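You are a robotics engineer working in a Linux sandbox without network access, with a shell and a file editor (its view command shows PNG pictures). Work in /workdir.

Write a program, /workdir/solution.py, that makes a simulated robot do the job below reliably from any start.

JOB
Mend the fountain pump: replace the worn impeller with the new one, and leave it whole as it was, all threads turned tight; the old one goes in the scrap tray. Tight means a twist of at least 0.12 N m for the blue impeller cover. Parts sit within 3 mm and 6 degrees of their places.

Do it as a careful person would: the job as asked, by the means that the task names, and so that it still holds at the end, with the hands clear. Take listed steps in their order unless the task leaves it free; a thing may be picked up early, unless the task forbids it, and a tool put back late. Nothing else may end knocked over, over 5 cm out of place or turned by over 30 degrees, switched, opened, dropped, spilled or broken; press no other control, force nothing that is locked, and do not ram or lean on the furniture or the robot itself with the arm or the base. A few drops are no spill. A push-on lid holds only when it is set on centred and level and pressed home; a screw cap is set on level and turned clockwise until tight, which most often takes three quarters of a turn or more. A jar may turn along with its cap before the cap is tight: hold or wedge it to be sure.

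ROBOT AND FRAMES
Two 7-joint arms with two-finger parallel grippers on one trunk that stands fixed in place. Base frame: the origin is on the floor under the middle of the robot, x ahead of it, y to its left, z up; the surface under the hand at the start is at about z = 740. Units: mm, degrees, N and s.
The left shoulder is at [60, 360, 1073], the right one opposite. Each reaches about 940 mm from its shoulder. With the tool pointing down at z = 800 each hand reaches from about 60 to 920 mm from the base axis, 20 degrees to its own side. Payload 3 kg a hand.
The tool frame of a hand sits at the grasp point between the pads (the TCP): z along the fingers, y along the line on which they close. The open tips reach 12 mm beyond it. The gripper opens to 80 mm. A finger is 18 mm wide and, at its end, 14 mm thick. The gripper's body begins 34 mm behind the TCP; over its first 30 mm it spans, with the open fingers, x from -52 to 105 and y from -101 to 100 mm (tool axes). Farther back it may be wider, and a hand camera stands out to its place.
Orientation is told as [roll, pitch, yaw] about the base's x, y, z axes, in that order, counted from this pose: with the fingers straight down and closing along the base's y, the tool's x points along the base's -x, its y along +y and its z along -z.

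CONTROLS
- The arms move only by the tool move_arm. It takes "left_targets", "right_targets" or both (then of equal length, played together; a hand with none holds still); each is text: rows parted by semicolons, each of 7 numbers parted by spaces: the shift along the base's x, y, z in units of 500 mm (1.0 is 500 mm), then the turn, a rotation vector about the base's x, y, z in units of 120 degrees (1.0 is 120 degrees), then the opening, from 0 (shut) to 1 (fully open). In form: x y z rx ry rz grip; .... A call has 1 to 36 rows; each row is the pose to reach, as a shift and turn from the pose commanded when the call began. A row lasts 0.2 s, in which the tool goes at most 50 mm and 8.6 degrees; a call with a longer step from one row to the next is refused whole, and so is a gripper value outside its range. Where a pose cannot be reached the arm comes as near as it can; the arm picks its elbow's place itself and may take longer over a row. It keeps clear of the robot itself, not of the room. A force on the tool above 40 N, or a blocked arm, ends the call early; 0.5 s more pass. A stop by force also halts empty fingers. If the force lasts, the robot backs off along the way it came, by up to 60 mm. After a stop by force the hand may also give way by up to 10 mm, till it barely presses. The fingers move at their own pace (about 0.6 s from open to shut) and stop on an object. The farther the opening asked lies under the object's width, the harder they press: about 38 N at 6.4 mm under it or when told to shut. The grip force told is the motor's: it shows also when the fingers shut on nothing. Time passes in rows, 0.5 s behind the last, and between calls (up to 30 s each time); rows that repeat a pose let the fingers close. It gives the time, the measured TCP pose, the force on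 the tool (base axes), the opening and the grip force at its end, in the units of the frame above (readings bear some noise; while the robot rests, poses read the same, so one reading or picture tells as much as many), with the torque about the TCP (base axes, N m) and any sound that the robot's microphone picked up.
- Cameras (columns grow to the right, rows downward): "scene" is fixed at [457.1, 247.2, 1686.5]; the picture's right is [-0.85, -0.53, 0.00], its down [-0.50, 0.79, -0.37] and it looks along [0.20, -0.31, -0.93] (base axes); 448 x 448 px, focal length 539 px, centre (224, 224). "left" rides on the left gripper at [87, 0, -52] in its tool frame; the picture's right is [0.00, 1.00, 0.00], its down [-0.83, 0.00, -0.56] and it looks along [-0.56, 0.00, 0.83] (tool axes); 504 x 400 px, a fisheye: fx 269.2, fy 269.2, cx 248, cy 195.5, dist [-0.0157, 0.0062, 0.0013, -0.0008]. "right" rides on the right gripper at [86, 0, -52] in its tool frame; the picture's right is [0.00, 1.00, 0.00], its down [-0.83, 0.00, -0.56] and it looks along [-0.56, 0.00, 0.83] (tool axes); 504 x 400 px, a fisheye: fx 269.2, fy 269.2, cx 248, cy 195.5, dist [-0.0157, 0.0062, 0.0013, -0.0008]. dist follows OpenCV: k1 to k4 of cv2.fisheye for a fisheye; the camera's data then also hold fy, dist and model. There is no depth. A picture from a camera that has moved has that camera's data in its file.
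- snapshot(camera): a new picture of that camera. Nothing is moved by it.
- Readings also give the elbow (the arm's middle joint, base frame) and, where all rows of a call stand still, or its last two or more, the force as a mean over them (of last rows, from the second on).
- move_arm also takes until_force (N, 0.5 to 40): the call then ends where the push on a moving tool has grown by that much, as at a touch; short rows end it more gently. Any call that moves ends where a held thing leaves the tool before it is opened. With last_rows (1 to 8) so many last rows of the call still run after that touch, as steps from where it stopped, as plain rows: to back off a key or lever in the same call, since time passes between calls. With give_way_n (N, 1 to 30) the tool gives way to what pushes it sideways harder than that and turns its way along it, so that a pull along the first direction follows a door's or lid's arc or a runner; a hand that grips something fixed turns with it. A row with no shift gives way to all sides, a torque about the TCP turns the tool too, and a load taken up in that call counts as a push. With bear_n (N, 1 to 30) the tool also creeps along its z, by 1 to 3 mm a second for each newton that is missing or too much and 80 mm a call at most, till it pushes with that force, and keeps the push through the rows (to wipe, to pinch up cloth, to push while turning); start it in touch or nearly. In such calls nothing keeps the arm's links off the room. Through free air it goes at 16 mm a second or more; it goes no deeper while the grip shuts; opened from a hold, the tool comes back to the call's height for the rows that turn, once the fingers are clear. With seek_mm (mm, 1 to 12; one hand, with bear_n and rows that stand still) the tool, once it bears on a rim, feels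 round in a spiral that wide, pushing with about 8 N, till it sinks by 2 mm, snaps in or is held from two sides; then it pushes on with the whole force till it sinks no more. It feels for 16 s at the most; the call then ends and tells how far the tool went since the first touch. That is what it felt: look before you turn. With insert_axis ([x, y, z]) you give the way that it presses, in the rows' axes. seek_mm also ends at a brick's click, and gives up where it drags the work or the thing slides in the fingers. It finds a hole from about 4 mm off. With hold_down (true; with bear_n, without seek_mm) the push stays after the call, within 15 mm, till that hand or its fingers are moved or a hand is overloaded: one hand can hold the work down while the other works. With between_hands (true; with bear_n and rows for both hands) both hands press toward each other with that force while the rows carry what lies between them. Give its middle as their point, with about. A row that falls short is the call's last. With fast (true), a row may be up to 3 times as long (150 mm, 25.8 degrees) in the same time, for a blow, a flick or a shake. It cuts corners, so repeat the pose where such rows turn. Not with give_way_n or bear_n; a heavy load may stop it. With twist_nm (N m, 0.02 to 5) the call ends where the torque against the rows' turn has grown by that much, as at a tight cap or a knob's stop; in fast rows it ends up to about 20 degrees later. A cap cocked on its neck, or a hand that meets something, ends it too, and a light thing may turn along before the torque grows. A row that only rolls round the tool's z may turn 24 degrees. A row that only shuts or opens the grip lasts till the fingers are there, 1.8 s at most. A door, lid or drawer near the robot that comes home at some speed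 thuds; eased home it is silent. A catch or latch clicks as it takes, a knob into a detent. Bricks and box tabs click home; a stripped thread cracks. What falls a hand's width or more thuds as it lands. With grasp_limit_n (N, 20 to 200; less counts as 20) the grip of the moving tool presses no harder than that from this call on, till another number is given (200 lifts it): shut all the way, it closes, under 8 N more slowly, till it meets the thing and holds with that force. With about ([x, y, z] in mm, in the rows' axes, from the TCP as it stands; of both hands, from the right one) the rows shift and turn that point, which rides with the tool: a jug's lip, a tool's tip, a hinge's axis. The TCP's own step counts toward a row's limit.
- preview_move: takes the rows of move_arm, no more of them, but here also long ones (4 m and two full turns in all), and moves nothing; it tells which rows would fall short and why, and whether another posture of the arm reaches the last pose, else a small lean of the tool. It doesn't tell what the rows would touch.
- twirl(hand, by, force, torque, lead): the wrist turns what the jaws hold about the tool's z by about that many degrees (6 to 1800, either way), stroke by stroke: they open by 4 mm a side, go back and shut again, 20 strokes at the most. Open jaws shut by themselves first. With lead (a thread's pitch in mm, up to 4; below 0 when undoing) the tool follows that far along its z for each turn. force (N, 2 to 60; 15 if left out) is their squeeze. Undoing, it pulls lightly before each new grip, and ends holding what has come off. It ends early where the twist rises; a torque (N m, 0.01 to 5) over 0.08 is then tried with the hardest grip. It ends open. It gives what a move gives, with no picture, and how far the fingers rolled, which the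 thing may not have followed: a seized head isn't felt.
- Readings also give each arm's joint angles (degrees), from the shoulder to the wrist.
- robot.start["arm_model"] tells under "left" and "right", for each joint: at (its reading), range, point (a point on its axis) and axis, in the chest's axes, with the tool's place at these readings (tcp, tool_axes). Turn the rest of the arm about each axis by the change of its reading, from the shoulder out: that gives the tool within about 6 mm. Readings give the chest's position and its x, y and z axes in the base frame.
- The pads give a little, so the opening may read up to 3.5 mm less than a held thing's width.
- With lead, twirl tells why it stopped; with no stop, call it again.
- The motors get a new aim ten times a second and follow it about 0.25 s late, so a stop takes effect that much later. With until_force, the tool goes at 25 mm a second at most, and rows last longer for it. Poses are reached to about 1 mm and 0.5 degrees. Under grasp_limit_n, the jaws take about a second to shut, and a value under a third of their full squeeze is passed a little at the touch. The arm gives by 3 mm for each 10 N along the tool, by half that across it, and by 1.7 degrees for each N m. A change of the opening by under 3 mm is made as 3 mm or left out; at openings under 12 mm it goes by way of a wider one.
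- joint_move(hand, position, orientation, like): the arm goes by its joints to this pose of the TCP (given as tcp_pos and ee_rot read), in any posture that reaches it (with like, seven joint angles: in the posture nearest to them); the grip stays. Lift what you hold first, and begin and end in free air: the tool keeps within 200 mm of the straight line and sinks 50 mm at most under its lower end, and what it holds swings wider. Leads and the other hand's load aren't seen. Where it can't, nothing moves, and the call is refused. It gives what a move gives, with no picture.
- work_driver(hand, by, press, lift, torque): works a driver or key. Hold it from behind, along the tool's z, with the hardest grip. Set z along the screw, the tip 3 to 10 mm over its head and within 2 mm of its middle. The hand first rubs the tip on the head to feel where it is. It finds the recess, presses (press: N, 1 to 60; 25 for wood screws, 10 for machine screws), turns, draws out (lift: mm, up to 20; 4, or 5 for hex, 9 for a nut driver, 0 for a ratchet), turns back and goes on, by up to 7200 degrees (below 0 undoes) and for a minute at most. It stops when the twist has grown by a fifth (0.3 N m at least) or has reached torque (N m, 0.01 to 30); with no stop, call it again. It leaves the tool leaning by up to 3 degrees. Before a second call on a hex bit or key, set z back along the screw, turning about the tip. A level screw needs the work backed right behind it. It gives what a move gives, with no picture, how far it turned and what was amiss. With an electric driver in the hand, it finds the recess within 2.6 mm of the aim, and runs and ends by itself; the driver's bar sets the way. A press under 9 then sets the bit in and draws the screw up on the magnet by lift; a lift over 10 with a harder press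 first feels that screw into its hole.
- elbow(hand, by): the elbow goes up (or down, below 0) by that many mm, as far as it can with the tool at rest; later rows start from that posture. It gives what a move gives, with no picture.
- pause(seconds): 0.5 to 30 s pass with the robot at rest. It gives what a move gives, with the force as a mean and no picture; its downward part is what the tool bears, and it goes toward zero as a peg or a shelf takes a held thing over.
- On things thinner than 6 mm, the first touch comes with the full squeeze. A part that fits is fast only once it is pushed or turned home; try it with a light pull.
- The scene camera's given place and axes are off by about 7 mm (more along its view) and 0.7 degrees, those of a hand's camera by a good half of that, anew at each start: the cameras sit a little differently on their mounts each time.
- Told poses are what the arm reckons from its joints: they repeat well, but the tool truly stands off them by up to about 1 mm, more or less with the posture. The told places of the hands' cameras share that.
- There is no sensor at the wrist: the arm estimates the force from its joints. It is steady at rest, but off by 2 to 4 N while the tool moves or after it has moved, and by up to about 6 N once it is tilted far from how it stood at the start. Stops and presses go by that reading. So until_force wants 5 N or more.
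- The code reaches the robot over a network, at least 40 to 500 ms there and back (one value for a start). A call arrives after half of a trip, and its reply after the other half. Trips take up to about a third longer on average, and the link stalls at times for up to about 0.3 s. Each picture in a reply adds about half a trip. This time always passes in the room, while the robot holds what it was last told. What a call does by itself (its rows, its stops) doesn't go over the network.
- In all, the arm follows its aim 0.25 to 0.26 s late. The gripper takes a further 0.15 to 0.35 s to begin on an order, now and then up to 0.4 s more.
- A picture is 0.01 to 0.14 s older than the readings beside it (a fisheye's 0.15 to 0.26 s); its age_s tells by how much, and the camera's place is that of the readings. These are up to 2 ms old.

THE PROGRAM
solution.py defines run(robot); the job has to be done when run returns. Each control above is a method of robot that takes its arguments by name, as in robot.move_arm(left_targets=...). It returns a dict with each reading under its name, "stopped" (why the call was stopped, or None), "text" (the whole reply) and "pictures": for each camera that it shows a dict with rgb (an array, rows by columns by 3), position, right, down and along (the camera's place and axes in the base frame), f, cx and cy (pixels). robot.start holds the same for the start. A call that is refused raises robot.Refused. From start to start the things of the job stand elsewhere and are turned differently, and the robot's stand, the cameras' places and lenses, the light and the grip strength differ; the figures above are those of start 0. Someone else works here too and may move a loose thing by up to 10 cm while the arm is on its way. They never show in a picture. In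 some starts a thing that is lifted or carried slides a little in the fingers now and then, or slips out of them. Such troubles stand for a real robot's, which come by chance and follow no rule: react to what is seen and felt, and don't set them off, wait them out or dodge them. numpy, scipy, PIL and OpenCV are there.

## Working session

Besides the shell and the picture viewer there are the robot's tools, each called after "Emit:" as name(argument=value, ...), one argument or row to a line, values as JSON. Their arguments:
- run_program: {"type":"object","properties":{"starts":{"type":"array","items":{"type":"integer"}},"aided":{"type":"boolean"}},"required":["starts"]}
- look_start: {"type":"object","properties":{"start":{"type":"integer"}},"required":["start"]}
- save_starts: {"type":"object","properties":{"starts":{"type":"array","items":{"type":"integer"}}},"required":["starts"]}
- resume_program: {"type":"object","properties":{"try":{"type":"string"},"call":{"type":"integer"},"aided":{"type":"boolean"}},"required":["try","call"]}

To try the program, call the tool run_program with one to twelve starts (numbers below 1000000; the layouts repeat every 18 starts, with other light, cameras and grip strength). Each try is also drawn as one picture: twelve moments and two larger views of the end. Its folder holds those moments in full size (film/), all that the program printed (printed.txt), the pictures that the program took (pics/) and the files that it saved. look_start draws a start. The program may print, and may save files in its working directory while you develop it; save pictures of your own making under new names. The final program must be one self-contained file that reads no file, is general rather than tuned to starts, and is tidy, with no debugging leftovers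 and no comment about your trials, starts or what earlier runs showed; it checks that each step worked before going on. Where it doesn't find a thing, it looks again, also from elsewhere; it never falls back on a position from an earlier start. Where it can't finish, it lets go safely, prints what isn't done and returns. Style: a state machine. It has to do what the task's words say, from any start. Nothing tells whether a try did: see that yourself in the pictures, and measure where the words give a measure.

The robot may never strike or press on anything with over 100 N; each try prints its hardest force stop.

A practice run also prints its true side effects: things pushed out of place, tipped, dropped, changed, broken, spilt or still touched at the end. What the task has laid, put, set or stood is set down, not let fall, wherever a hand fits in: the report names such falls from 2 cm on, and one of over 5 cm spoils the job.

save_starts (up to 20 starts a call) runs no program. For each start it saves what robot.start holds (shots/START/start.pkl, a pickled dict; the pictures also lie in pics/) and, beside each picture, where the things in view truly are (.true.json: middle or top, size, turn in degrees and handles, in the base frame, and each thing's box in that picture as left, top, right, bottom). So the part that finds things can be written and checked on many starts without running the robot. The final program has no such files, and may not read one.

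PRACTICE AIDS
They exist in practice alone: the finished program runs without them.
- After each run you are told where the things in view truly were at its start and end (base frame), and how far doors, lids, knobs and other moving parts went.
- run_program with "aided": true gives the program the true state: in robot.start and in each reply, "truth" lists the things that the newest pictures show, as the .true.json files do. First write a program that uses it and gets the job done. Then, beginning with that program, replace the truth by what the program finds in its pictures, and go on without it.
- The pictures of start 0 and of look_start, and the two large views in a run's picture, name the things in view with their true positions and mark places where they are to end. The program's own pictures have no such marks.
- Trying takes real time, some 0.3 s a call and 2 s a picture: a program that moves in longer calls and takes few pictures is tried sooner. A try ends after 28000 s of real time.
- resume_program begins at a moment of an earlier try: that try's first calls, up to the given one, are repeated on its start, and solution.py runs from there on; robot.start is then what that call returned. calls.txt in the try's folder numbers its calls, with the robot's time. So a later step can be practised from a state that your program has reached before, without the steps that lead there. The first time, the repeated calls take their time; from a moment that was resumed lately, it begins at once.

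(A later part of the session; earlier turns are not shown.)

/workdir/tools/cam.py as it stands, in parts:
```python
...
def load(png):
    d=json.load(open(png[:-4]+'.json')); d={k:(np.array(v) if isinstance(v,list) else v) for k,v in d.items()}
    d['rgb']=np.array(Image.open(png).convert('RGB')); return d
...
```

```bash
cd /workdir; cat runs/013_start0/printed.txt | cut -c1-140 | sed 's/stop None//' | grep -v '^\[\]' | head -60; tail -2 runs/013_start0/printed.txt | cut -c1-1200
```

```text
grip left t 359.3 p [419.9, 221.2, 768.6] rot [-0.4, -0.2, -90.6] F [0.8, -0.2, 0.0] T [-0.06, 0.06, 0.04] w 57.9 gf 37.7 
   TRUE blue impeller cover [478.0, 38.0, 810.0] [48.0, 48.0, 24.0] -99.0 0 [798.0, 822.0]
   TRUE grey strainer cage [479.0, 38.0, 862.0] [58.0, 58.0, 42.0] -90.0 0 [841.0, 883.0]
[3, 0] left t 363.4 p [481.6, 38.6, 858.1] rot [-0.4, -0.2, -90.7] F [0.5, -0.5, -0.2] T [0.3, -0.12, 0.14] w 57.9 gf 37.6 
    left t 365.3 p [481.4, 38.4, 849.7] rot [-0.4, -0.2, -90.7] F [0.2, -0.2, 0.5] T [0.2, -0.04, 0.05] w 57.9 gf 38.0 stop stopped in row 7
   TRUE grey strainer cage [481.0, 38.0, 842.0] [58.0, 58.0, 42.0] -90.0 0 [821.0, 863.0]
  up left t 366.4 p [482.1, 39.3, 857.6] rot [-0.4, -0.2, -90.7] F [0.2, -1.3, -1.6] T [0.07, -0.11, -0.09] w 57.9 gf 37.8 
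[0, 3] left t 367.4 p [479.5, 42.0, 858.6] rot [-0.4, -0.2, -90.7] F [0.5, -0.8, -0.9] T [0.09, 0.05, -0.09] w 57.9 gf 37.8 
    left t 369.4 p [479.2, 41.2, 849.2] rot [-0.3, -0.6, -90.7] F [-0.3, -0.7, 0.1] T [0.01, -0.04, -0.02] w 57.9 gf 38.1 stop stopped in ro
   TRUE grey strainer cage [479.0, 41.0, 841.0] [58.0, 58.0, 42.0] -90.0 0 [820.0, 863.0]
  up left t 370.6 p [479.2, 43.4, 858.3] rot [-0.6, -0.1, -90.7] F [0.2, 0.6, -1.2] T [-0.11, -0.02, -0.07] w 57.9 gf 37.6 
[-2, 0] left t 371.5 p [477.2, 40.1, 858.2] rot [-0.6, -0.1, -90.7] F [0.4, 0.6, -0.5] T [-0.28, -0.03, 0.01] w 57.9 gf 38.0 
    left t 375.6 p [477.8, 39.6, 828.4] rot [-0.2, -0.3, -90.7] F [2.6, -3.0, -0.4] T [0.26, -0.01, 0.01] w 57.9 gf 37.9 stop stopped in row
   TRUE grey strainer cage [478.0, 39.0, 820.0] [58.0, 58.0, 42.0] -90.0 0 [799.0, 842.0]
  up left t 377.6 p [476.8, 40.1, 857.6] rot [-0.3, -0.2, -90.7] F [-0.5, 0.2, -2.2] T [0.21, -0.14, -0.05] w 57.9 gf 37.8 
[0, -2] left t 378.6 p [478.2, 37.9, 857.8] rot [-0.3, -0.2, -90.7] F [-1.0, 0.5, -1.7] T [0.08, -0.11, -0.09] w 57.9 gf 37.8 
    left t 382.5 p [478.4, 38.3, 828.2] rot [-0.3, -0.1, -90.7] F [0.0, -0.2, 0.6] T [0.37, 0.02, 0.01] w 57.9 gf 38.2 stop stopped in row 1
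   TRUE grey strainer cage [478.0, 38.0, 820.0] [58.0, 58.0, 42.0] -90.0 0 [799.0, 842.0]
  up left t 384.5 p [478.6, 36.8, 858.2] rot [-0.3, -0.2, -90.6] F [-0.5, 0.2, -2.5] T [-0.04, -0.06, -0.13] w 57.9 gf 38.2 
[1, 0] left t 385.4 p [479.7, 38.6, 857.9] rot [-0.3, -0.2, -90.7] F [0.4, -1.0, -2.3] T [0.06, -0.02, -0.06] w 57.9 gf 37.7 
    left t 387.4 p [479.8, 38.2, 848.3] rot [-0.3, -0.2, -90.7] F [1.2, 0.4, -0.8] T [-0.01, 0.21, -0.02] w 57.9 gf 38.0 stop stopped in row
   TRUE grey strainer cage [480.0, 38.0, 841.0] [58.0, 58.0, 42.0] -90.0 0 [820.0, 862.0]
  up left t 388.6 p [480.2, 39.1, 857.9] rot [-0.3, -0.2, -90.6] F [0.7, 0.1, -1.2] T [0.01, 0.04, -0.11] w 57.9 gf 38.2 
[0, 0] left t 389.6 p [478.9, 39.3, 858.3] rot [-0.3, -0.2, -90.7] F [1.0, 0.6, -1.3] T [-0.08, 0.1, -0.08] w 57.9 gf 37.9 
    left t 391.8 p [479.1, 39.6, 844.7] rot [-0.3, -0.2, -90.7] F [-0.2, -1.4, -0.6] T [0.22, 0.01, 0.1] w 57.9 gf 38.0 stop stopped in row 
   TRUE grey strainer cage [479.0, 39.0, 837.0] [58.0, 58.0, 42.0] -90.0 0 [816.0, 858.0]
press left t 393.0 p [479.1, 39.7, 843.8] rot [-0.3, -0.2, -90.7] F [0.3, -1.1, -0.2] T [0.23, 0.01, 0.14] w 57.9 gf 38.0 
press left t 394.0 p [479.0, 39.7, 842.7] rot [-0.3, -0.2, -90.7] F [0.1, -0.8, -0.1] T [0.2, -0.08, 0.12] w 57.9 gf 37.4 
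press left t 394.9 p [479.1, 39.5, 841.4] rot [-0.3, -0.2, -90.7] F [0.1, -0.9, -0.2] T [0.16, -0.1, 0.16] w 57.9 gf 38.2 
press left t 395.9 p [479.0, 39.7, 840.6] rot [-0.3, -0.2, -90.7] F [-0.1, -1.0, -0.2] T [0.17, -0.12, 0.17] w 57.9 gf 37.9 
press left t 396.9 p [479.0, 39.7, 839.4] rot [-0.3, -0.2, -90.7] F [-0.1, -1.0, -0.1] T [0.21, -0.08, 0.15] w 57.9 gf 38.3 
press left t 397.8 p [479.0, 39.3, 837.9] rot [-0.3, -0.2, -90.7] F [-0.1, -1.2, 0.3] T [0.32, -0.04, 0.18] w 57.9 gf 37.6 
press left t 398.9 p [478.9, 39.4, 836.9] rot [-0.3, -0.2, -90.7] F [-0.3, -1.8, 0.3] T [0.31, -0.03, 0.18] w 57.9 gf 37.6 
press left t 399.8 p [479.0, 39.3, 835.8] rot [-0.3, -0.2, -90.7] F [0.1, -1.5, 0.3] T [0.29, 0.01, 0.15] w 57.9 gf 38.2 
press left t 400.8 p [478.9, 39.4, 834.9] rot [-0.3, -0.2, -90.7] F [-0.4, -1.3, 0.5] T [0.22, -0.12, 0.13] w 57.9 gf 37.6 
press left t 401.8 p [479.0, 39.5, 833.3] rot [-0.3, -0.2, -90.7] F [-0.6, -1.7, 0.3] T [0.21, -0.19, 0.11] w 57.9 gf 37.5 
   TRUE grey strainer cage [479.0, 39.0, 825.0] [58.0, 58.0, 42.0] -90.0 0 [804.0, 846.0]
{'stopped': None, 'text': 'left hand would fall short: row 2 (row 2: the arm is stretched; short by 433.0 mm and 0.0 degrees; no clear postu
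{'stopped': None, 'text': 'every row is in reach', 'every row is in reach': '', 'truth': [{'name': 'fountain pump', 'centre': [478.0, 16.0, 
{'stopped': None, 'text': 'left hand would fall short: row 2 (row 2: the arm is stretched; short by 433.0 mm and 0.0 degrees; no clear posture reaches the last pose from here)', 'left hand would fall short': 'row 2 (row 2: the arm is stretched; short by 433.0 mm and 0.0 degrees; no clear posture reaches the last pose from here)', 'truth': [{'name': 'fountain pump', 'centre': [478.0, 16.0, 784.0], 'size': [113.0, 58.0, 88.0], 'yaw': -90.0, 'tilt': 0, 'foot_top_z': [740.0, 828.0]}, {'name': 'new impeller', 'centre': [694.0, 44.0, 755.0], 'size': [30.0, 30.0, 66.0], 'yaw': -141.0, 'tilt': 81, 'foot_top_z': [732.0, 778.0]}, {'name': 'blue impeller cover', 'centre': [478.0, 38.0, 810.0], 'size': [48.0, 48.0, 24.0], 'yaw': -99.0, 'tilt': 0, 'foot_top_z': [798.0, 822.0]}, {'name': 'grey strainer cage', 'centre': [479.0, 39.0, 825.0], 'size': [58.0, 58.0, 42.0], 'yaw': -90.0, 'tilt': 0, 'foot_top_z': [804.0, 846.0]}, {'name': 'worn impeller', 'centre': [519.0, 200.0, 773.0], 'size': [30.0, 30.0, 66.0], 'yaw': -90.0, 'tilt': 0, 'foot_top_z': [740.0, 806.0]}, {'name': 'scrap tray', 'top': [655.0, -156.0, 744.0], 'size': [128.0, 98.0], 'yaw': -77.0}, {'name': 'scrap tray', 'centre': [655.0, -
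{'stopped': None, 'text': 'every row is in reach', 'every row is in reach': '', 'truth': [{'name': 'fountain pump', 'centre': [478.0, 16.0, 784.0], 'size': [113.0, 58.0, 88.0], 'yaw': -90.0, 'tilt': 0, 'foot_top_z': [740.0, 828.0]}, {'name': 'new impeller', 'centre': [694.0, 44.0, 755.0], 'size': [30.0, 30.0, 66.0], 'yaw': -141.0, 'tilt': 81, 'foot_top_z': [732.0, 778.0]}, {'name': 'blue impeller cover', 'centre': [478.0, 38.0, 810.0], 'size': [48.0, 48.0, 24.0], 'yaw': -99.0, 'tilt': 0, 'foot_top_z': [798.0, 822.0]}, {'name': 'grey strainer cage', 'centre': [479.0, 39.0, 825.0], 'size': [58.0, 58.0, 42.0], 'yaw': -90.0, 'tilt': 0, 'foot_top_z': [804.0, 846.0]}, {'name': 'worn impeller', 'centre': [519.0, 200.0, 773.0], 'size': [30.0, 30.0, 66.0], 'yaw': -90.0, 'tilt': 0, 'foot_top_z': [740.0, 806.0]}, {'name': 'scrap tray', 'top': [655.0, -156.0, 744.0], 'size': [128.0, 98.0], 'yaw': -77.0}, {'name': 'scrap tray', 'centre': [655.0, -156.0, 757.0], 'size': [140.0, 110.0, 34.0], 'yaw': -77.0, 'tilt': 0, 'foot_top_z': [740.0, 774.0]}], 'pictures': {}}
```

```bash
cd /workdir; ls; ls runs; cat tools/base.py; cat tools/cam.py; cat tools/mont.py
```

```text
pics
runs
shots
solution.py
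start0
tools
view
002_start0
003_start0
004_start0
005_start0
006_start0
007_start0
008_start0
009_start0
010_start0
011_start0
012_start0
013_start0
import numpy as np, cv2
from scipy.spatial.transform import Rotation as Rot
R0=np.diag([-1.,1.,-1.])
def rpy2R(r): return Rot.from_euler('xyz',r,degrees=True).as_matrix()@R0
def R2rpy(R): return Rot.from_matrix(R@R0).as_euler('xyz',degrees=True)
class Bot:
    def __init__(s,robot):
        s.r=robot; s.last=robot.start; s.truth={}
        s.p={};s.R={};s.g={}
        for h in('left','right'):
            s.sync(h); s.g[h]=min(1,s.last[h+'_grip_width']/80)
        s.note(robot.start)
    def sync(s,h):
        s.p[h]=np.array(s.last[h+'_tcp_pos'],float); s.R[h]=rpy2R(s.last[h+'_ee_rot'])
    def note(s,r):
        if 'left_tcp_pos' in r: s.last=r
        tr=r.get('truth') or []
        if isinstance(tr,dict): tr=tr.get('things',[])
        for t in tr:
            if 'centre' in t: s.truth[t['name']]=t
        return r
    def show(s,h,tag=''):
        r=s.last
        print(tag,h,'t',r['t'],'p',r[h+'_tcp_pos'],'rot',r[h+'_ee_rot'],'F',r[h+'_contact_force'],'T',r[h+'_torque'],'w',r[h+'_grip_width'],'gf',r[h+'_grip_force'],'stop',r['stopped'])
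    def tr(s,*names):
        for n,t in s.truth.items():
            if not names or any(k in n for k in names): print('   TRUE',n,t['centre'],t['size'],t['yaw'],t['tilt'],t['foot_top_z'])
    def go(s,h,p=None,R=None,g=None,step=40,astep=8,hold=0,**kw):
        p=s.p[h] if p is None else np.array(p,float)
        if R is None: R=s.R[h]
        elif np.size(R)==3: R=rpy2R(R)
        if g is not None: s.g[h]=g
        while True:
            d=p-s.p[h]; rv=Rot.from_matrix(R@s.R[h].T).as_rotvec(degrees=True)
            n=max(1,int(np.ceil(np.linalg.norm(d)/step)),int(np.ceil(np.linalg.norm(rv)/astep)))
            m=min(n,36-hold)
            rows=[list(d*k/n/500)+list(rv*k/n/120)+[s.g[h]] for k in list(range(1,m+1))+[m]*hold]
            txt='; '.join(' '.join('%.6f'%v for v in r) for r in rows)
            r=s.note(s.r.move_arm(**{h+'_targets':txt},**kw))
            if r['stopped'] or any(k in kw for k in('bear_n','give_way_n')):
                s.sync(h); return r
            s.p[h]=s.p[h]+d*m/n; s.R[h]=Rot.from_rotvec(rv*m/n,degrees=True).as_matrix()@s.R[h]
            if m==n: return r
    def snap(s,c):
        return s.note(s.r.snapshot(camera=c))['pictures'][c]
    def look(s,h,target,dist,az,el):
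        """camera at azimuth az (direction of view) and looking down by el"""
        R=rpy2R([0,el-55.7,az])
        cam=np.array([87,0,-52.]); al=np.array([-.5635,0,.8261])
        p=np.array(target)-R@al*dist-R@cam
        return p,R
def tilted(yaw,a):
    """yaw, then lean the tool so that the fingers point towards the camera side by a"""
    return rpy2R([0,0,yaw])@Rot.from_euler('y',a,degrees=True).as_matrix()
def extra(r):
    keys=('left','right','chest','t:')
    return [l for l in r['text'].split('\n') if not l.startswith(keys)]
import numpy as np, cv2, json, pickle
from PIL import Image
def load(png):
    d=json.load(open(png[:-4]+'.json')); d={k:(np.array(v) if isinstance(v,list) else v) for k,v in d.items()}
    d['rgb']=np.array(Image.open(png).convert('RGB')); return d
def project(c,P):
    q=np.asarray(P,float)-c['position']
    x,y,z=q@c['right'],q@c['down'],q@c['along']
    if c.get('model')=='fisheye':
        r=np.hypot(x,y)+1e-9; t=np.arctan2(r,z); k=c['dist']; t2=t*t
        td=t*(1+t2*(k[0]+t2*(k[1]+t2*(k[2]+t2*k[3]))))
        td=np.where(t<1.4,td,9)
        return np.stack([c['cx']+c['f']*td*x/r,c['cy']+c['fy']*td*y/r],-1)
    z=np.maximum(z,1e-3)
    return np.stack([c['cx']+c['f']*x/z,c['cy']+c['f']*y/z],-1)
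def ray(c,uv):
    uv=np.asarray(uv,float); x=(uv[...,0]-c['cx'])/c['f']; y=(uv[...,1]-c['cy'])/c.get('fy',c['f'])
    if c.get('model')=='fisheye':
        td=np.hypot(x,y)+1e-9; t=td.copy(); k=c['dist']
        for _ in range(6):
            t2=t*t; t=td/(1+t2*(k[0]+t2*(k[1]+t2*(k[2]+t2*k[3]))))
        x,y,z=x/td*np.sin(t),y/td*np.sin(t),np.cos(t)
    else: z=np.ones_like(x)
    d=x[...,None]*c['right']+y[...,None]*c['down']+z[...,None]*c['along']
    return d/np.linalg.norm(d,axis=-1,keepdims=True)
def hit(c,uv,z):
    d=ray(c,uv); return c['position']+d*((z-c['position'][2])/d[...,2])[...,None]
def ortho(c,z,x0,x1,y0,y1,res):
    X,Y=np.meshgrid(np.arange(x1,x0,-res),np.arange(y1,y0,-res),indexing='ij')
    uv=project(c,np.stack([X,Y,np.full(X.shape,z)],-1)).astype(np.float32)
    return cv2.remap(c['rgb'],uv[...,0],uv[...,1],cv2.INTER_LINEAR)
import sys,glob
from PIL import Image, ImageDraw
# usage: mont.py out cols scale [crop l,t,r,b] files...
out,cols,sc=sys.argv[1],int(sys.argv[2]),float(sys.argv[3]); a=sys.argv[4:]
crop=None
if ',' in a[0]: crop=tuple(map(int,a[0].split(','))); a=a[1:]
ims=[]
for f in a:
    im=Image.open(f).convert('RGB')
    if 'left' in f or 'right' in f: im=im.rotate(180)
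    if crop: im=im.crop(crop)
    im=im.resize((int(im.width*sc),int(im.height*sc)),Image.BICUBIC)
    ImageDraw.Draw(im).text((3,3),'/'.join(f.split('/')[-3:]).replace('pics/',''),fill=(255,255,0))
    ims.append(im)
w=max(i.width for i in ims);h=max(i.height for i in ims)
W=Image.new('RGB',(w*cols,h*((len(ims)+cols-1)//cols)))
for i,im in enumerate(ims): W.paste(im,(w*(i%cols),h*(i//cols)))
W.save(out)
```

```bash
cd /workdir; cat solution.py | tail -120; cat tools/summ.py; python3 -c "
import json
print(json.dumps(json.load(open('shots/0/pics/000_scene.true.json')),indent=0)[:3000])"
```

```text
import numpy as np, cv2
from scipy.spatial.transform import Rotation as Rot
R0=np.diag([-1.,1.,-1.])
def rpy2R(r): return Rot.from_euler('xyz',r,degrees=True).as_matrix()@R0
def R2rpy(R): return Rot.from_matrix(R@R0).as_euler('xyz',degrees=True)
class Bot:
    def __init__(s,robot):
        s.r=robot; s.last=robot.start; s.truth={}
        s.p={};s.R={};s.g={}
        for h in('left','right'):
            s.sync(h); s.g[h]=min(1,s.last[h+'_grip_width']/80)
        s.note(robot.start)
    def sync(s,h):
        s.p[h]=np.array(s.last[h+'_tcp_pos'],float); s.R[h]=rpy2R(s.last[h+'_ee_rot'])
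    def note(s,r):
        if 'left_tcp_pos' in r: s.last=r
        tr=r.get('truth') or []
        if isinstance(tr,dict): tr=tr.get('things',[])
        for t in tr:
            if 'centre' in t: s.truth[t['name']]=t
        return r
    def show(s,h,tag=''):
        r=s.last
        print(tag,h,'t',r['t'],'p',r[h+'_tcp_pos'],'rot',r[h+'_ee_rot'],'F',r[h+'_contact_force'],'T',r[h+'_torque'],'w',r[h+'_grip_width'],'gf',r[h+'_grip_force'],'stop',r['stopped'])
    def tr(s,*names):
        for n,t in s.truth.items():
            if not names or any(k in n for k in names): print('   TRUE',n,t['centre'],t['size'],t['yaw'],t['tilt'],t['foot_top_z'])
    def go(s,h,p=None,R=None,g=None,step=40,astep=8,hold=0,**kw):
        p=s.p[h] if p is None else np.array(p,float)
        if R is None: R=s.R[h]
        elif np.size(R)==3: R=rpy2R(R)
        if g is not None: s.g[h]=g
        while True:
            d=p-s.p[h]; rv=Rot.from_matrix(R@s.R[h].T).as_rotvec(degrees=True)
            n=max(1,int(np.ceil(np.linalg.norm(d)/step)),int(np.ceil(np.linalg.norm(rv)/astep)))
            m=min(n,36-hold)
            rows=[list(d*k/n/500)+list(rv*k/n/120)+[s.g[h]] for k in list(range(1,m+1))+[m]*hold]
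            txt='; '.join(' '.join('%.6f'%v for v in r) for r in rows)
            r=s.note(s.r.move_arm(**{h+'_targets':txt},**kw))
            if r['stopped'] or any(k in kw for k in('bear_n','give_way_n')):
                s.sync(h); return r
            s.p[h]=s.p[h]+d*m/n; s.R[h]=Rot.from_rotvec(rv*m/n,degrees=True).as_matrix()@s.R[h]
            if m==n: return r
    def snap(s,c):
        return s.note(s.r.snapshot(camera=c))['pictures'][c]
    def look(s,h,target,dist,az,el):
        """camera at azimuth az (direction of view) and looking down by el"""
        R=rpy2R([0,el-55.7,az])
        cam=np.array([87,0,-52.]); al=np.array([-.5635,0,.8261])
        p=np.array(target)-R@al*dist-R@cam
        return p,R
def tilted(yaw,a):
    """yaw, then lean the tool so that the fingers point towards the camera side by a"""
    return rpy2R([0,0,yaw])@Rot.from_euler('y',a,degrees=True).as_matrix()
def extra(r):
    keys=('left','right','chest','t:')
    return [l for l in r['text'].split('\n') if not l.startswith(keys)]
def run(robot):
    b=Bot(robot); T=b.truth; h='left'; b.g={'left':0,'right':0}
    W=np.array([479.,39.,0.]); yaw=-90
    b.go(h,g=0.72); b.go(h,W+[0,0,880],[0,0,yaw]); b.snap(h); b.snap('right')
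    V=np.array([420,221,0.])
    b.go(h,V+[0,0,880],g=1); b.go(h,V+[0,0,769],step=20); b.go(h,g=0); b.show(h,'grip'); b.go(h,V+[0,0,870])
    b.go(h,W+[0,0,870]); b.snap(h); b.snap('right'); b.tr('cage','cover')
    for d in ([3,0],[0,3],[-2,0],[0,-2],[1,0],[0,0]):
        P=W+[d[0],d[1],0]
        b.go(h,P+[0,0,858],step=10,hold=1); b.show(h,str(d))
        r=b.go(h,P+[0,0,820],step=2,until_force=6); b.show(h,'   '); print(extra(r)[1:])
        b.snap(h); b.snap('right'); b.tr('cage')
        if d!=[0,0]: b.go(h,P+[0,0,858],step=5,until_force=10); b.show(h,'  up')
    for k in range(10):
        r=b.go(h,b.p[h]-[0,0,1.2],hold=1); b.show(h,'press'); print(extra(r))
        if r['left_contact_force'][2]>30: break
    b.snap(h); b.snap('right'); b.tr('cage')
    print(robot.preview_move(left_targets='0 0 0.2 0 0 0 0; 1.5 0 0.2 0 0 0 0'))
    print(robot.preview_move(left_targets='0 0 0.2 0 0 0 0; 0.1 0 0.2 0 0 0 0'))
import json,pickle,glob,sys
for s in range(18):
    d={}
    for c in ['scene','left','right']:
        for t in json.load(open(f'shots/{s}/pics/000_{c}.true.json'))['things']:
            if 'centre' in t: d[t['name']]=t
    st=pickle.load(open(f'shots/{s}/start.pkl','rb'))
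    print(s, st['left_tcp_pos'], st['right_tcp_pos'], st['pictures']['scene']['position'])
    for k,t in d.items(): print('    ',k,t['centre'],t['size'],t['yaw'],t['foot_top_z'])
print(st.keys()); print(st['text']); print(st['arm_model'])
{
"time_s": 0.0,
"things": [
{
"name": "fountain pump",
"centre": [
624.0,
87.0,
784.0
],
"size": [
113.0,
58.0,
88.0
],
"yaw": -93.0,
"tilt": 0,
"foot_top_z": [
740.0,
828.0
],
"box": [
156,
270,
217,
339
]
},
{
"name": "new impeller",
"centre": [
717.0,
59.0,
773.0
],
"size": [
30.0,
30.0,
66.0
],
"yaw": -88.0,
"tilt": 0,
"foot_top_z": [
740.0,
806.0
],
"box": [
145,
251,
163,
271
]
},
{
"name": "blue impeller cover",
"centre": [
625.0,
109.0,
810.0
],
"size": [
48.0,
48.0,
24.0
],
"yaw": -93.0,
"tilt": 0,
"foot_top_z": [
798.0,
822.0
]
},
{
"name": "grey strainer cage",
"centre": [
625.0,
109.0,
819.0
],
"size": [
58.0,
58.0,
42.0
],
"yaw": -93.0,
"tilt": 0,
"foot_top_z": [
798.0,
840.0
],
"box": [
160,
285,
198,
325
]
},
{
"name": "scrap tray",
"top": [
655.0,
-156.0,
744.0
],
"size": [
128.0,
98.0
],
"yaw": -77.0
},
{
"name": "scrap tray",
"centre": [
655.0,
-156.0,
757.0
],
"size": [
140.0,
110.0,
34.0
],
"yaw": -77.0,
"tilt": 0,
"foot_top_z": [
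740.0,
774.0
],
"box": [
208,
147,
276,
231
]
},
{
"name": "leaflet",
"centre": [
938.0,
-19.0,
873.0
],
"size": [
420.0,
193.0,
265.0
],
"yaw": -91.0,
"tilt": 0,
"foot_top_z": [
740.0,
1005.0
],
"box": [
0,
0,
188,
289
]
}
]
}
```

View /workdir/start0/pics/000_scene.png

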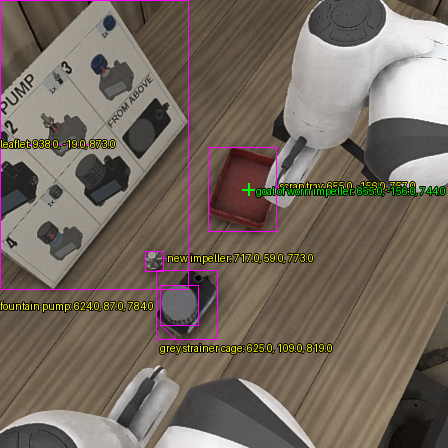

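```bash
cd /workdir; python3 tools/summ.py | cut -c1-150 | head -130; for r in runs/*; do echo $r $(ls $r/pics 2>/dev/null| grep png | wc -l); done
```

```text
0 [535.5, 325.3, 1064.3] [551.6, -132.6, 1002.5] [ 457.1  247.2 1686.5]
     fountain pump [624.0, 87.0, 784.0] [113.0, 58.0, 88.0] -93.0 [740.0, 828.0]
     new impeller [717.0, 59.0, 773.0] [30.0, 30.0, 66.0] -88.0 [740.0, 806.0]
     blue impeller cover [625.0, 109.0, 810.0] [48.0, 48.0, 24.0] -93.0 [798.0, 822.0]
     grey strainer cage [625.0, 109.0, 819.0] [58.0, 58.0, 42.0] -93.0 [798.0, 840.0]
     scrap tray [655.0, -156.0, 757.0] [140.0, 110.0, 34.0] -77.0 [740.0, 774.0]
     leaflet [938.0, -19.0, 873.0] [420.0, 193.0, 265.0] -91.0 [740.0, 1005.0]
1 [510.4, 239.2, 1051.3] [581.2, -239.0, 1087.8] [ 503.4  442.8 1564.5]
     fountain pump [689.0, 45.0, 784.0] [113.0, 58.0, 88.0] -109.0 [740.0, 828.0]
     new impeller [799.0, 18.0, 773.0] [30.0, 30.0, 66.0] 10.0 [740.0, 806.0]
     blue impeller cover [696.0, 66.0, 810.0] [48.0, 48.0, 24.0] -109.0 [798.0, 822.0]
     grey strainer cage [696.0, 66.0, 819.0] [58.0, 58.0, 42.0] -109.0 [798.0, 840.0]
     scrap tray [760.0, -235.0, 757.0] [140.0, 110.0, 34.0] -90.0 [740.0, 774.0]
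2 [427.2, 291.2, 1063.6] [515.4, -137.1, 1040.2] [ 337.6  687.7 1389.5]
     fountain pump [715.0, 73.0, 784.0] [113.0, 58.0, 88.0] -55.0 [740.0, 828.0]
     new impeller [723.0, 339.0, 773.0] [30.0, 30.0, 66.0] -6.0 [740.0, 806.0]
     blue impeller cover [702.0, 91.0, 810.0] [48.0, 48.0, 24.0] -55.0 [798.0, 822.0]
     grey strainer cage [702.0, 91.0, 819.0] [58.0, 58.0, 42.0] -55.0 [798.0, 840.0]
     scrap tray [720.0, -93.0, 757.0] [140.0, 110.0, 34.0] -175.0 [740.0, 774.0]
3 [407.0, 55.9, 1072.5] [511.0, -265.8, 1080.8] [ 377.4  388.7 1527.3]
     fountain pump [686.0, -125.0, 784.0] [113.0, 58.0, 88.0] -112.0 [740.0, 828.0]
     new impeller [724.0, 10.0, 773.0] [30.0, 30.0, 66.0] -26.0 [740.0, 806.0]
     blue impeller cover [694.0, -104.0, 810.0] [48.0, 48.0, 24.0] -112.0 [798.0, 822.0]
     grey strainer cage [694.0, -104.0, 819.0] [58.0, 58.0, 42.0] -112.0 [798.0, 840.0]
     scrap tray [710.0, -335.0, 757.0] [140.0, 110.0, 34.0] -90.0 [740.0, 774.0]
4 [461.4, 273.3, 1036.1] [630.1, -194.0, 1103.0] [ 424.8   71.4 1661.4]
     fountain pump [731.0, 115.0, 784.0] [113.0, 58.0, 88.0] -114.0 [740.0, 828.0]
     new impeller [870.0, 254.0, 773.0] [30.0, 30.0, 66.0] -125.0 [740.0, 806.0]
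     blue impeller cover [740.0, 136.0, 810.0] [48.0, 48.0, 24.0] -114.0 [798.0, 822.0]
     grey strainer cage [740.0, 136.0, 819.0] [58.0, 58.0, 42.0] -114.0 [798.0, 840.0]
     scrap tray [710.0, -135.0, 757.0] [140.0, 110.0, 34.0] -90.0 [740.0, 774.0]
     leaflet [930.0, -15.0, 873.0] [420.0, 193.0, 265.0] -85.0 [740.0, 1005.0]
5 [550.7, 135.4, 1108.9] [581.5, -244.3, 1110.5] [ 352.8   -8.  1646.9]
     fountain pump [762.0, -37.0, 784.0] [113.0, 58.0, 88.0] -56.0 [740.0, 828.0]
     new impeller [667.0, 20.0, 773.0] [30.0, 30.0, 66.0] -24.0 [740.0, 806.0]
     grey strainer cage [750.0, -19.0, 819.0] [58.0, 58.0, 42.0] -56.0 [798.0, 840.0]
     scrap tray [760.0, -235.0, 757.0] [140.0, 110.0, 34.0] -90.0 [740.0, 774.0]
6 [478.2, 347.0, 1047.7] [648.3, -166.4, 1068.9] [ 392.6  142.7 1727.4]
     fountain pump [663.0, 135.0, 784.0] [113.0, 58.0, 88.0] -139.0 [740.0, 828.0]
     new impeller [761.0, 177.0, 773.0] [30.0, 30.0, 66.0] 80.0 [740.0, 806.0]
     blue impeller cover [680.0, 149.0, 810.0] [48.0, 48.0, 24.0] -139.0 [798.0, 822.0]
     grey strainer cage [680.0, 149.0, 819.0] [58.0, 58.0, 42.0] -139.0 [798.0, 840.0]
     scrap tray [710.0, -235.0, 757.0] [140.0, 110.0, 34.0] -90.0 [740.0, 774.0]
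     leaflet [939.0, -24.0, 873.0] [420.0, 193.0, 265.0] -90.0 [740.0, 1005.0]
7 [543.9, 109.3, 1034.1] [450.2, -291.9, 1062.4] [ 505.3   65.6 1695.3]
     fountain pump [720.0, -85.0, 784.0] [113.0, 58.0, 88.0] -32.0 [740.0, 828.0]
     new impeller [727.0, 59.0, 773.0] [30.0, 30.0, 66.0] 85.0 [740.0, 806.0]
     blue impeller cover [701.0, -73.0, 810.0] [48.0, 48.0, 24.0] -32.0 [798.0, 822.0]
     grey strainer cage [701.0, -73.0, 819.0] [58.0, 58.0, 42.0] -32.0 [798.0, 840.0]
     scrap tray [760.0, -335.0, 757.0] [140.0, 110.0, 34.0] -90.0 [740.0, 774.0]
8 [531.9, 286.0, 1056.4] [524.5, -191.8, 1015.8] [ 204.  1030.7 1306.5]
     fountain pump [690.0, 62.0, 784.0] [113.0, 58.0, 88.0] -109.0 [740.0, 828.0]
     new impeller [631.0, 187.0, 773.0] [30.0, 30.0, 66.0] 148.0 [740.0, 806.0]
     blue impeller cover [697.0, 84.0, 810.0] [48.0, 48.0, 24.0] -109.0 [798.0, 822.0]
     grey strainer cage [697.0, 84.0, 819.0] [58.0, 58.0, 42.0] -109.0 [798.0, 840.0]
     scrap tray [710.0, -135.0, 757.0] [140.0, 110.0, 34.0] -90.0 [740.0, 774.0]
9 [475.6, 267.6, 1060.8] [518.4, -194.1, 1045.0] [ 362.6  183.6 1709.8]
     fountain pump [563.0, 57.0, 784.0] [113.0, 58.0, 88.0] -141.0 [740.0, 828.0]
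     new impeller [680.0, 62.0, 773.0] [30.0, 30.0, 66.0] -120.0 [740.0, 806.0]
     blue impeller cover [580.0, 71.0, 810.0] [48.0, 48.0, 24.0] -141.0 [798.0, 822.0]
     grey strainer cage [580.0, 71.0, 819.0] [58.0, 58.0, 42.0] -141.0 [798.0, 840.0]
     scrap tray [710.0, -185.0, 757.0] [140.0, 110.0, 34.0] -90.0 [740.0, 774.0]
10 [471.4, 240.3, 1104.6] [594.3, -181.2, 1066.7] [ 177.6  595.  1376.3]
     fountain pump [584.0, 68.0, 784.0] [113.0, 58.0, 88.0] -120.0 [740.0, 828.0]
     new impeller [699.0, 59.0, 773.0] [30.0, 30.0, 66.0] 147.0 [740.0, 806.0]
     blue impeller cover [595.0, 87.0, 810.0] [48.0, 48.0, 24.0] -120.0 [798.0, 822.0]
     grey strainer cage [595.0, 87.0, 819.0] [58.0, 58.0, 42.0] -120.0 [798.0, 840.0]
     scrap tray [710.0, -235.0, 757.0] [140.0, 110.0, 34.0] -90.0 [740.0, 774.0]
11 [560.0, 295.6, 1073.6] [534.6, -133.9, 1007.7] [ 522.   581.9 1473.2]
     fountain pump [754.0, 200.0, 784.0] [113.0, 58.0, 88.0] -38.0 [740.0, 828.0]
     new impeller [742.0, 87.0, 773.0] [30.0, 30.0, 66.0] 19.0 [740.0, 806.0]
     blue impeller cover [736.0, 213.0, 810.0] [48.0, 48.0, 24.0] -38.0 [798.0, 822.0]
     grey strainer cage [736.0, 213.0, 819.0] [58.0, 58.0, 42.0] -38.0 [798.0, 840.0]
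     scrap tray [760.0, -185.0, 757.0] [140.0, 110.0, 34.0] -90.0 [740.0, 774.0]
12 [520.3, 188.8, 1051.7] [636.8, -283.2, 1059.3] [ 342.2  546.7 1816.4]
     fountain pump [748.0, 35.0, 784.0] [113.0, 58.0, 88.0] -157.0 [740.0, 828.0]
     new impeller [850.0, -5.0, 773.0] [30.0, 30.0, 66.0] -173.0 [740.0, 806.0]
     blue impeller cover [769.0, 44.0, 810.0] [48.0, 48.0, 24.0] -157.0 [798.0, 822.0]
     grey strainer cage [769.0, 44.0, 819.0] [58.0, 58.0, 42.0] -157.0 [798.0, 840.0]
     scrap tray [810.0, -285.0, 757.0] [140.0, 110.0, 34.0] -90.0 [740.0, 774.0]
13 [646.9, 240.3, 1066.9] [556.4, -225.7, 1025.9] [ 401.8  637.3 1341.6]
     fountain pump [664.0, -14.0, 784.0] [113.0, 58.0, 88.0] -89.0 [740.0, 828.0]
     new impeller [651.0, 80.0, 773.0] [30.0, 30.0, 66.0] -51.0 [740.0, 806.0]
     blue impeller cover [663.0, 9.0, 810.0] [48.0, 48.0, 24.0] -89.0 [798.0, 822.0]
     grey strainer cage [663.0, 9.0, 819.0] [58.0, 58.0, 42.0] -89.0 [798.0, 840.0]
     scrap tray [710.0, -235.0, 757.0] [140.0, 110.0, 34.0] -90.0 [740.0, 774.0]
     leaflet [890.0, 75.0, 873.0] [420.0, 193.0, 265.0] -93.0 [740.0, 1005.0]
14 [567.9, 180.7, 1047.9] [499.1, -294.6, 1044.8] [ 446.9 -455.8 1560.6]
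     fountain pump [738.0, -28.0, 784.0] [113.0, 58.0, 88.0] -137.0 [740.0, 828.0]
     new impeller [815.0, 110.0, 773.0] [30.0, 30.0, 66.0] 79.0 [740.0, 806.0]
     blue impeller cover [754.0, -13.0, 810.0] [48.0, 48.0, 24.0] -137.0 [798.0, 822.0]
     grey strainer cage [754.0, -13.0, 819.0] [58.0, 58.0, 42.0] -137.0 [798.0, 840.0]
     scrap tray [760.0, -235.0, 757.0] [140.0, 110.0, 34.0] -90.0 [740.0, 774.0]
15 [635.5, 162.6, 1073.3] [496.8, -211.4, 1059.0] [ 403.3 -620.3 1447.5]
     fountain pump [773.0, -59.0, 784.0] [113.0, 58.0, 88.0] -109.0 [740.0, 828.0]
     new impeller [803.0, 52.0, 773.0] [30.0, 30.0, 66.0] -12.0 [740.0, 806.0]
     blue impeller cover [780.0, -38.0, 810.0] [48.0, 48.0, 24.0] -109.0 [798.0, 822.0]
     grey strainer cage [780.0, -38.0, 819.0] [58.0, 58.0, 42.0] -109.0 [798.0, 840.0]
     scrap tray [760.0, -285.0, 757.0] [140.0, 110.0, 34.0] -90.0 [740.0, 774.0]
     leaflet [952.0, 48.0, 873.0] [420.0, 193.0, 265.0] -87.0 [740.0, 1005.0]
16 [587.1, 330.3, 1054.1] [589.4, -234.9, 1003.9] [ 374.   193.5 1686.5]
     fountain pump [701.0, 92.0, 784.0] [113.0, 58.0, 88.0] -64.0 [740.0, 828.0]
     new impeller [734.0, 215.0, 773.0] [30.0, 30.0, 66.0] -167.0 [740.0, 806.0]
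     blue impeller cover [691.0, 112.0, 810.0] [48.0, 48.0, 24.0] -64.0 [798.0, 822.0]
     grey strainer cage [691.0, 112.0, 819.0] [58.0, 58.0, 42.0] -64.0 [798.0, 840.0]
     scrap tray [760.0, -185.0, 757.0] [140.0, 110.0, 34.0] -90.0 [740.0, 774.0]
17 [553.1, 186.5, 1031.0] [531.7, -203.6, 1063.9] [ 359.8  -92.5 2020.2]
     fountain pump [769.0, -44.0, 784.0] [113.0, 58.0, 88.0] -65.0 [740.0, 828.0]
     new impeller [711.0, 159.0, 773.0] [30.0, 30.0, 66.0] 151.0 [740.0, 806.0]
     blue impeller cover [759.0, -24.0, 810.0] [48.0, 48.0, 24.0] -65.0 [798.0, 822.0]
     grey strainer cage [759.0, -24.0, 819.0] [58.0, 58.0, 42.0] -65.0 [798.0, 840.0]
     scrap tray [760.0, -235.0, 757.0] [140.0, 110.0, 34.0] -90.0 [740.0, 774.0]
dict_keys(['stopped', 'text', 't', 'left_tcp_pos', 'left_ee_rot', 'left_contact_force', 'left_torque', 'left_grip_width', 'left_grip_force', 'left_joi
t: 0.0
left_tcp_pos: [553.1, 186.5, 1031.0]
left_ee_rot: [-0.1, -0.1, 0.1]
left_contact_force: [0.3, 0.0, -0.1]
left_torque: [0.05, 0.01, -0.01]
left_grip_width: 80.1
left_grip_force: 0.0
left_joint angles: [13.9, -1.7, 5.4, 126.9, 0.2, 54.8, 19.3]
left_elbow: [129.0, 334.9, 1390.9]
right_tcp_pos: [531.7, -203.6, 1063.9]
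right_ee_rot: [0.0, 0.0, -0.2]
right_contact_force: [0.0, 0.0, 0.0]
right_torque: [0.0, -0.01, 0.0]
right_grip_width: 80.1
right_grip_force: 0.0
right_joint angles: [12.2, -8.2, 6.0, 129.1, 1.0, 59.0, 17.9]
right_elbow: [94.0, -344.1, 1397.1]
runs/002_start0 3
runs/003_start0 15
runs/004_start0 10
runs/005_start0 15
runs/006_start0 17
runs/007_start0 23
runs/008_start0 27
runs/009_start0 5
runs/010_start0 22
runs/011_start0 27
runs/012_start0 16
runs/013_start0 18
```

```bash
cd /workdir; ls runs/003_start0/pics runs/006_start0/pics runs/008_start0/pics runs/010_start0/pics runs/011_start0/pics runs/012_start0/pics runs/013_start0/pics | grep png | tr '\n' ' '; python3 tools/mont.py view/m1.png 4 0.75 $(ls runs/003_start0/pics/*.png | grep -v scene | head -12); python3 tools/mont.py view/m2.png 4 0.75 $(ls runs/011_start0/pics/*.png | grep -v scene | head -16)
```

```text
000_left.png 000_right.png 000_scene.png 002_right.png 004_right.png 006_right.png 009_right.png 011_right.png 013_right.png 017_left.png 019_left.png 022_left.png 024_left.png 026_left.png 029_left.png 037_right.png 039_right.png 041_right.png 047_left.png 051_right.png 053_left.png 056_left.png 058_left.png 060_left.png 065_scene.png 066_left.png 070_scene.png 071_left.png 075_scene.png 076_left.png 080_scene.png 081_left.png 000_left.png 000_right.png 000_scene.png 004_left.png 013_left.png 016_right.png 018_right.png 022_right.png 023_left.png 024_scene.png 029_right.png 037_left.png 040_left.png 041_right.png 043_left.png 058_right.png 064_right.png 070_right.png 077_right.png 082_right.png 086_right.png 091_right.png 096_right.png 101_right.png 105_right.png 110_right.png 111_scene.png 112_scene.png 114_right.png 116_left.png 119_right.png 124_left.png 127_left.png 129_left.png 131_left.png 133_left.png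 134_right.png 150_left.png 151_right.png 154_right.png 159_left.png 161_left.png 164_left.png 166_left.png 169_left.png 171_left.png 174_left.png 177_left.png 178_right.png 180_right.png 184_left.png 187_left.png 191_left.png 194_left.png 198_left.png 201_left.png 205_left.png 208_left.png 211_left.png 212_right.png 219_left.png 220_right.png 223_left.png 224_right.png 229_left.png 230_right.png 234_left.png 235_right.png 239_left.png 240_right.png 244_left.png 245_right.png 250_left.png 251_right.png 255_left.png 256_right.png 258_right.png 262_right.png 267_right.png 273_right.png 278_right.png 284_right.png 335_right.png 343_right.png 347_right.png 351_right.png 355_right.png 359_right.png 363_right.png 368_right.png 372_right.png 376_right.png 338_left.png 339_right.png 345_left.png 346_right.png 350_left.png 351_right.png 355_left.png 356_right.png 360_left.png 361_right.png 365_left.png 366_right.png 371_left.png 372_right.png 376_left.png 377_right.png 388_left.png 389_right.png 
```

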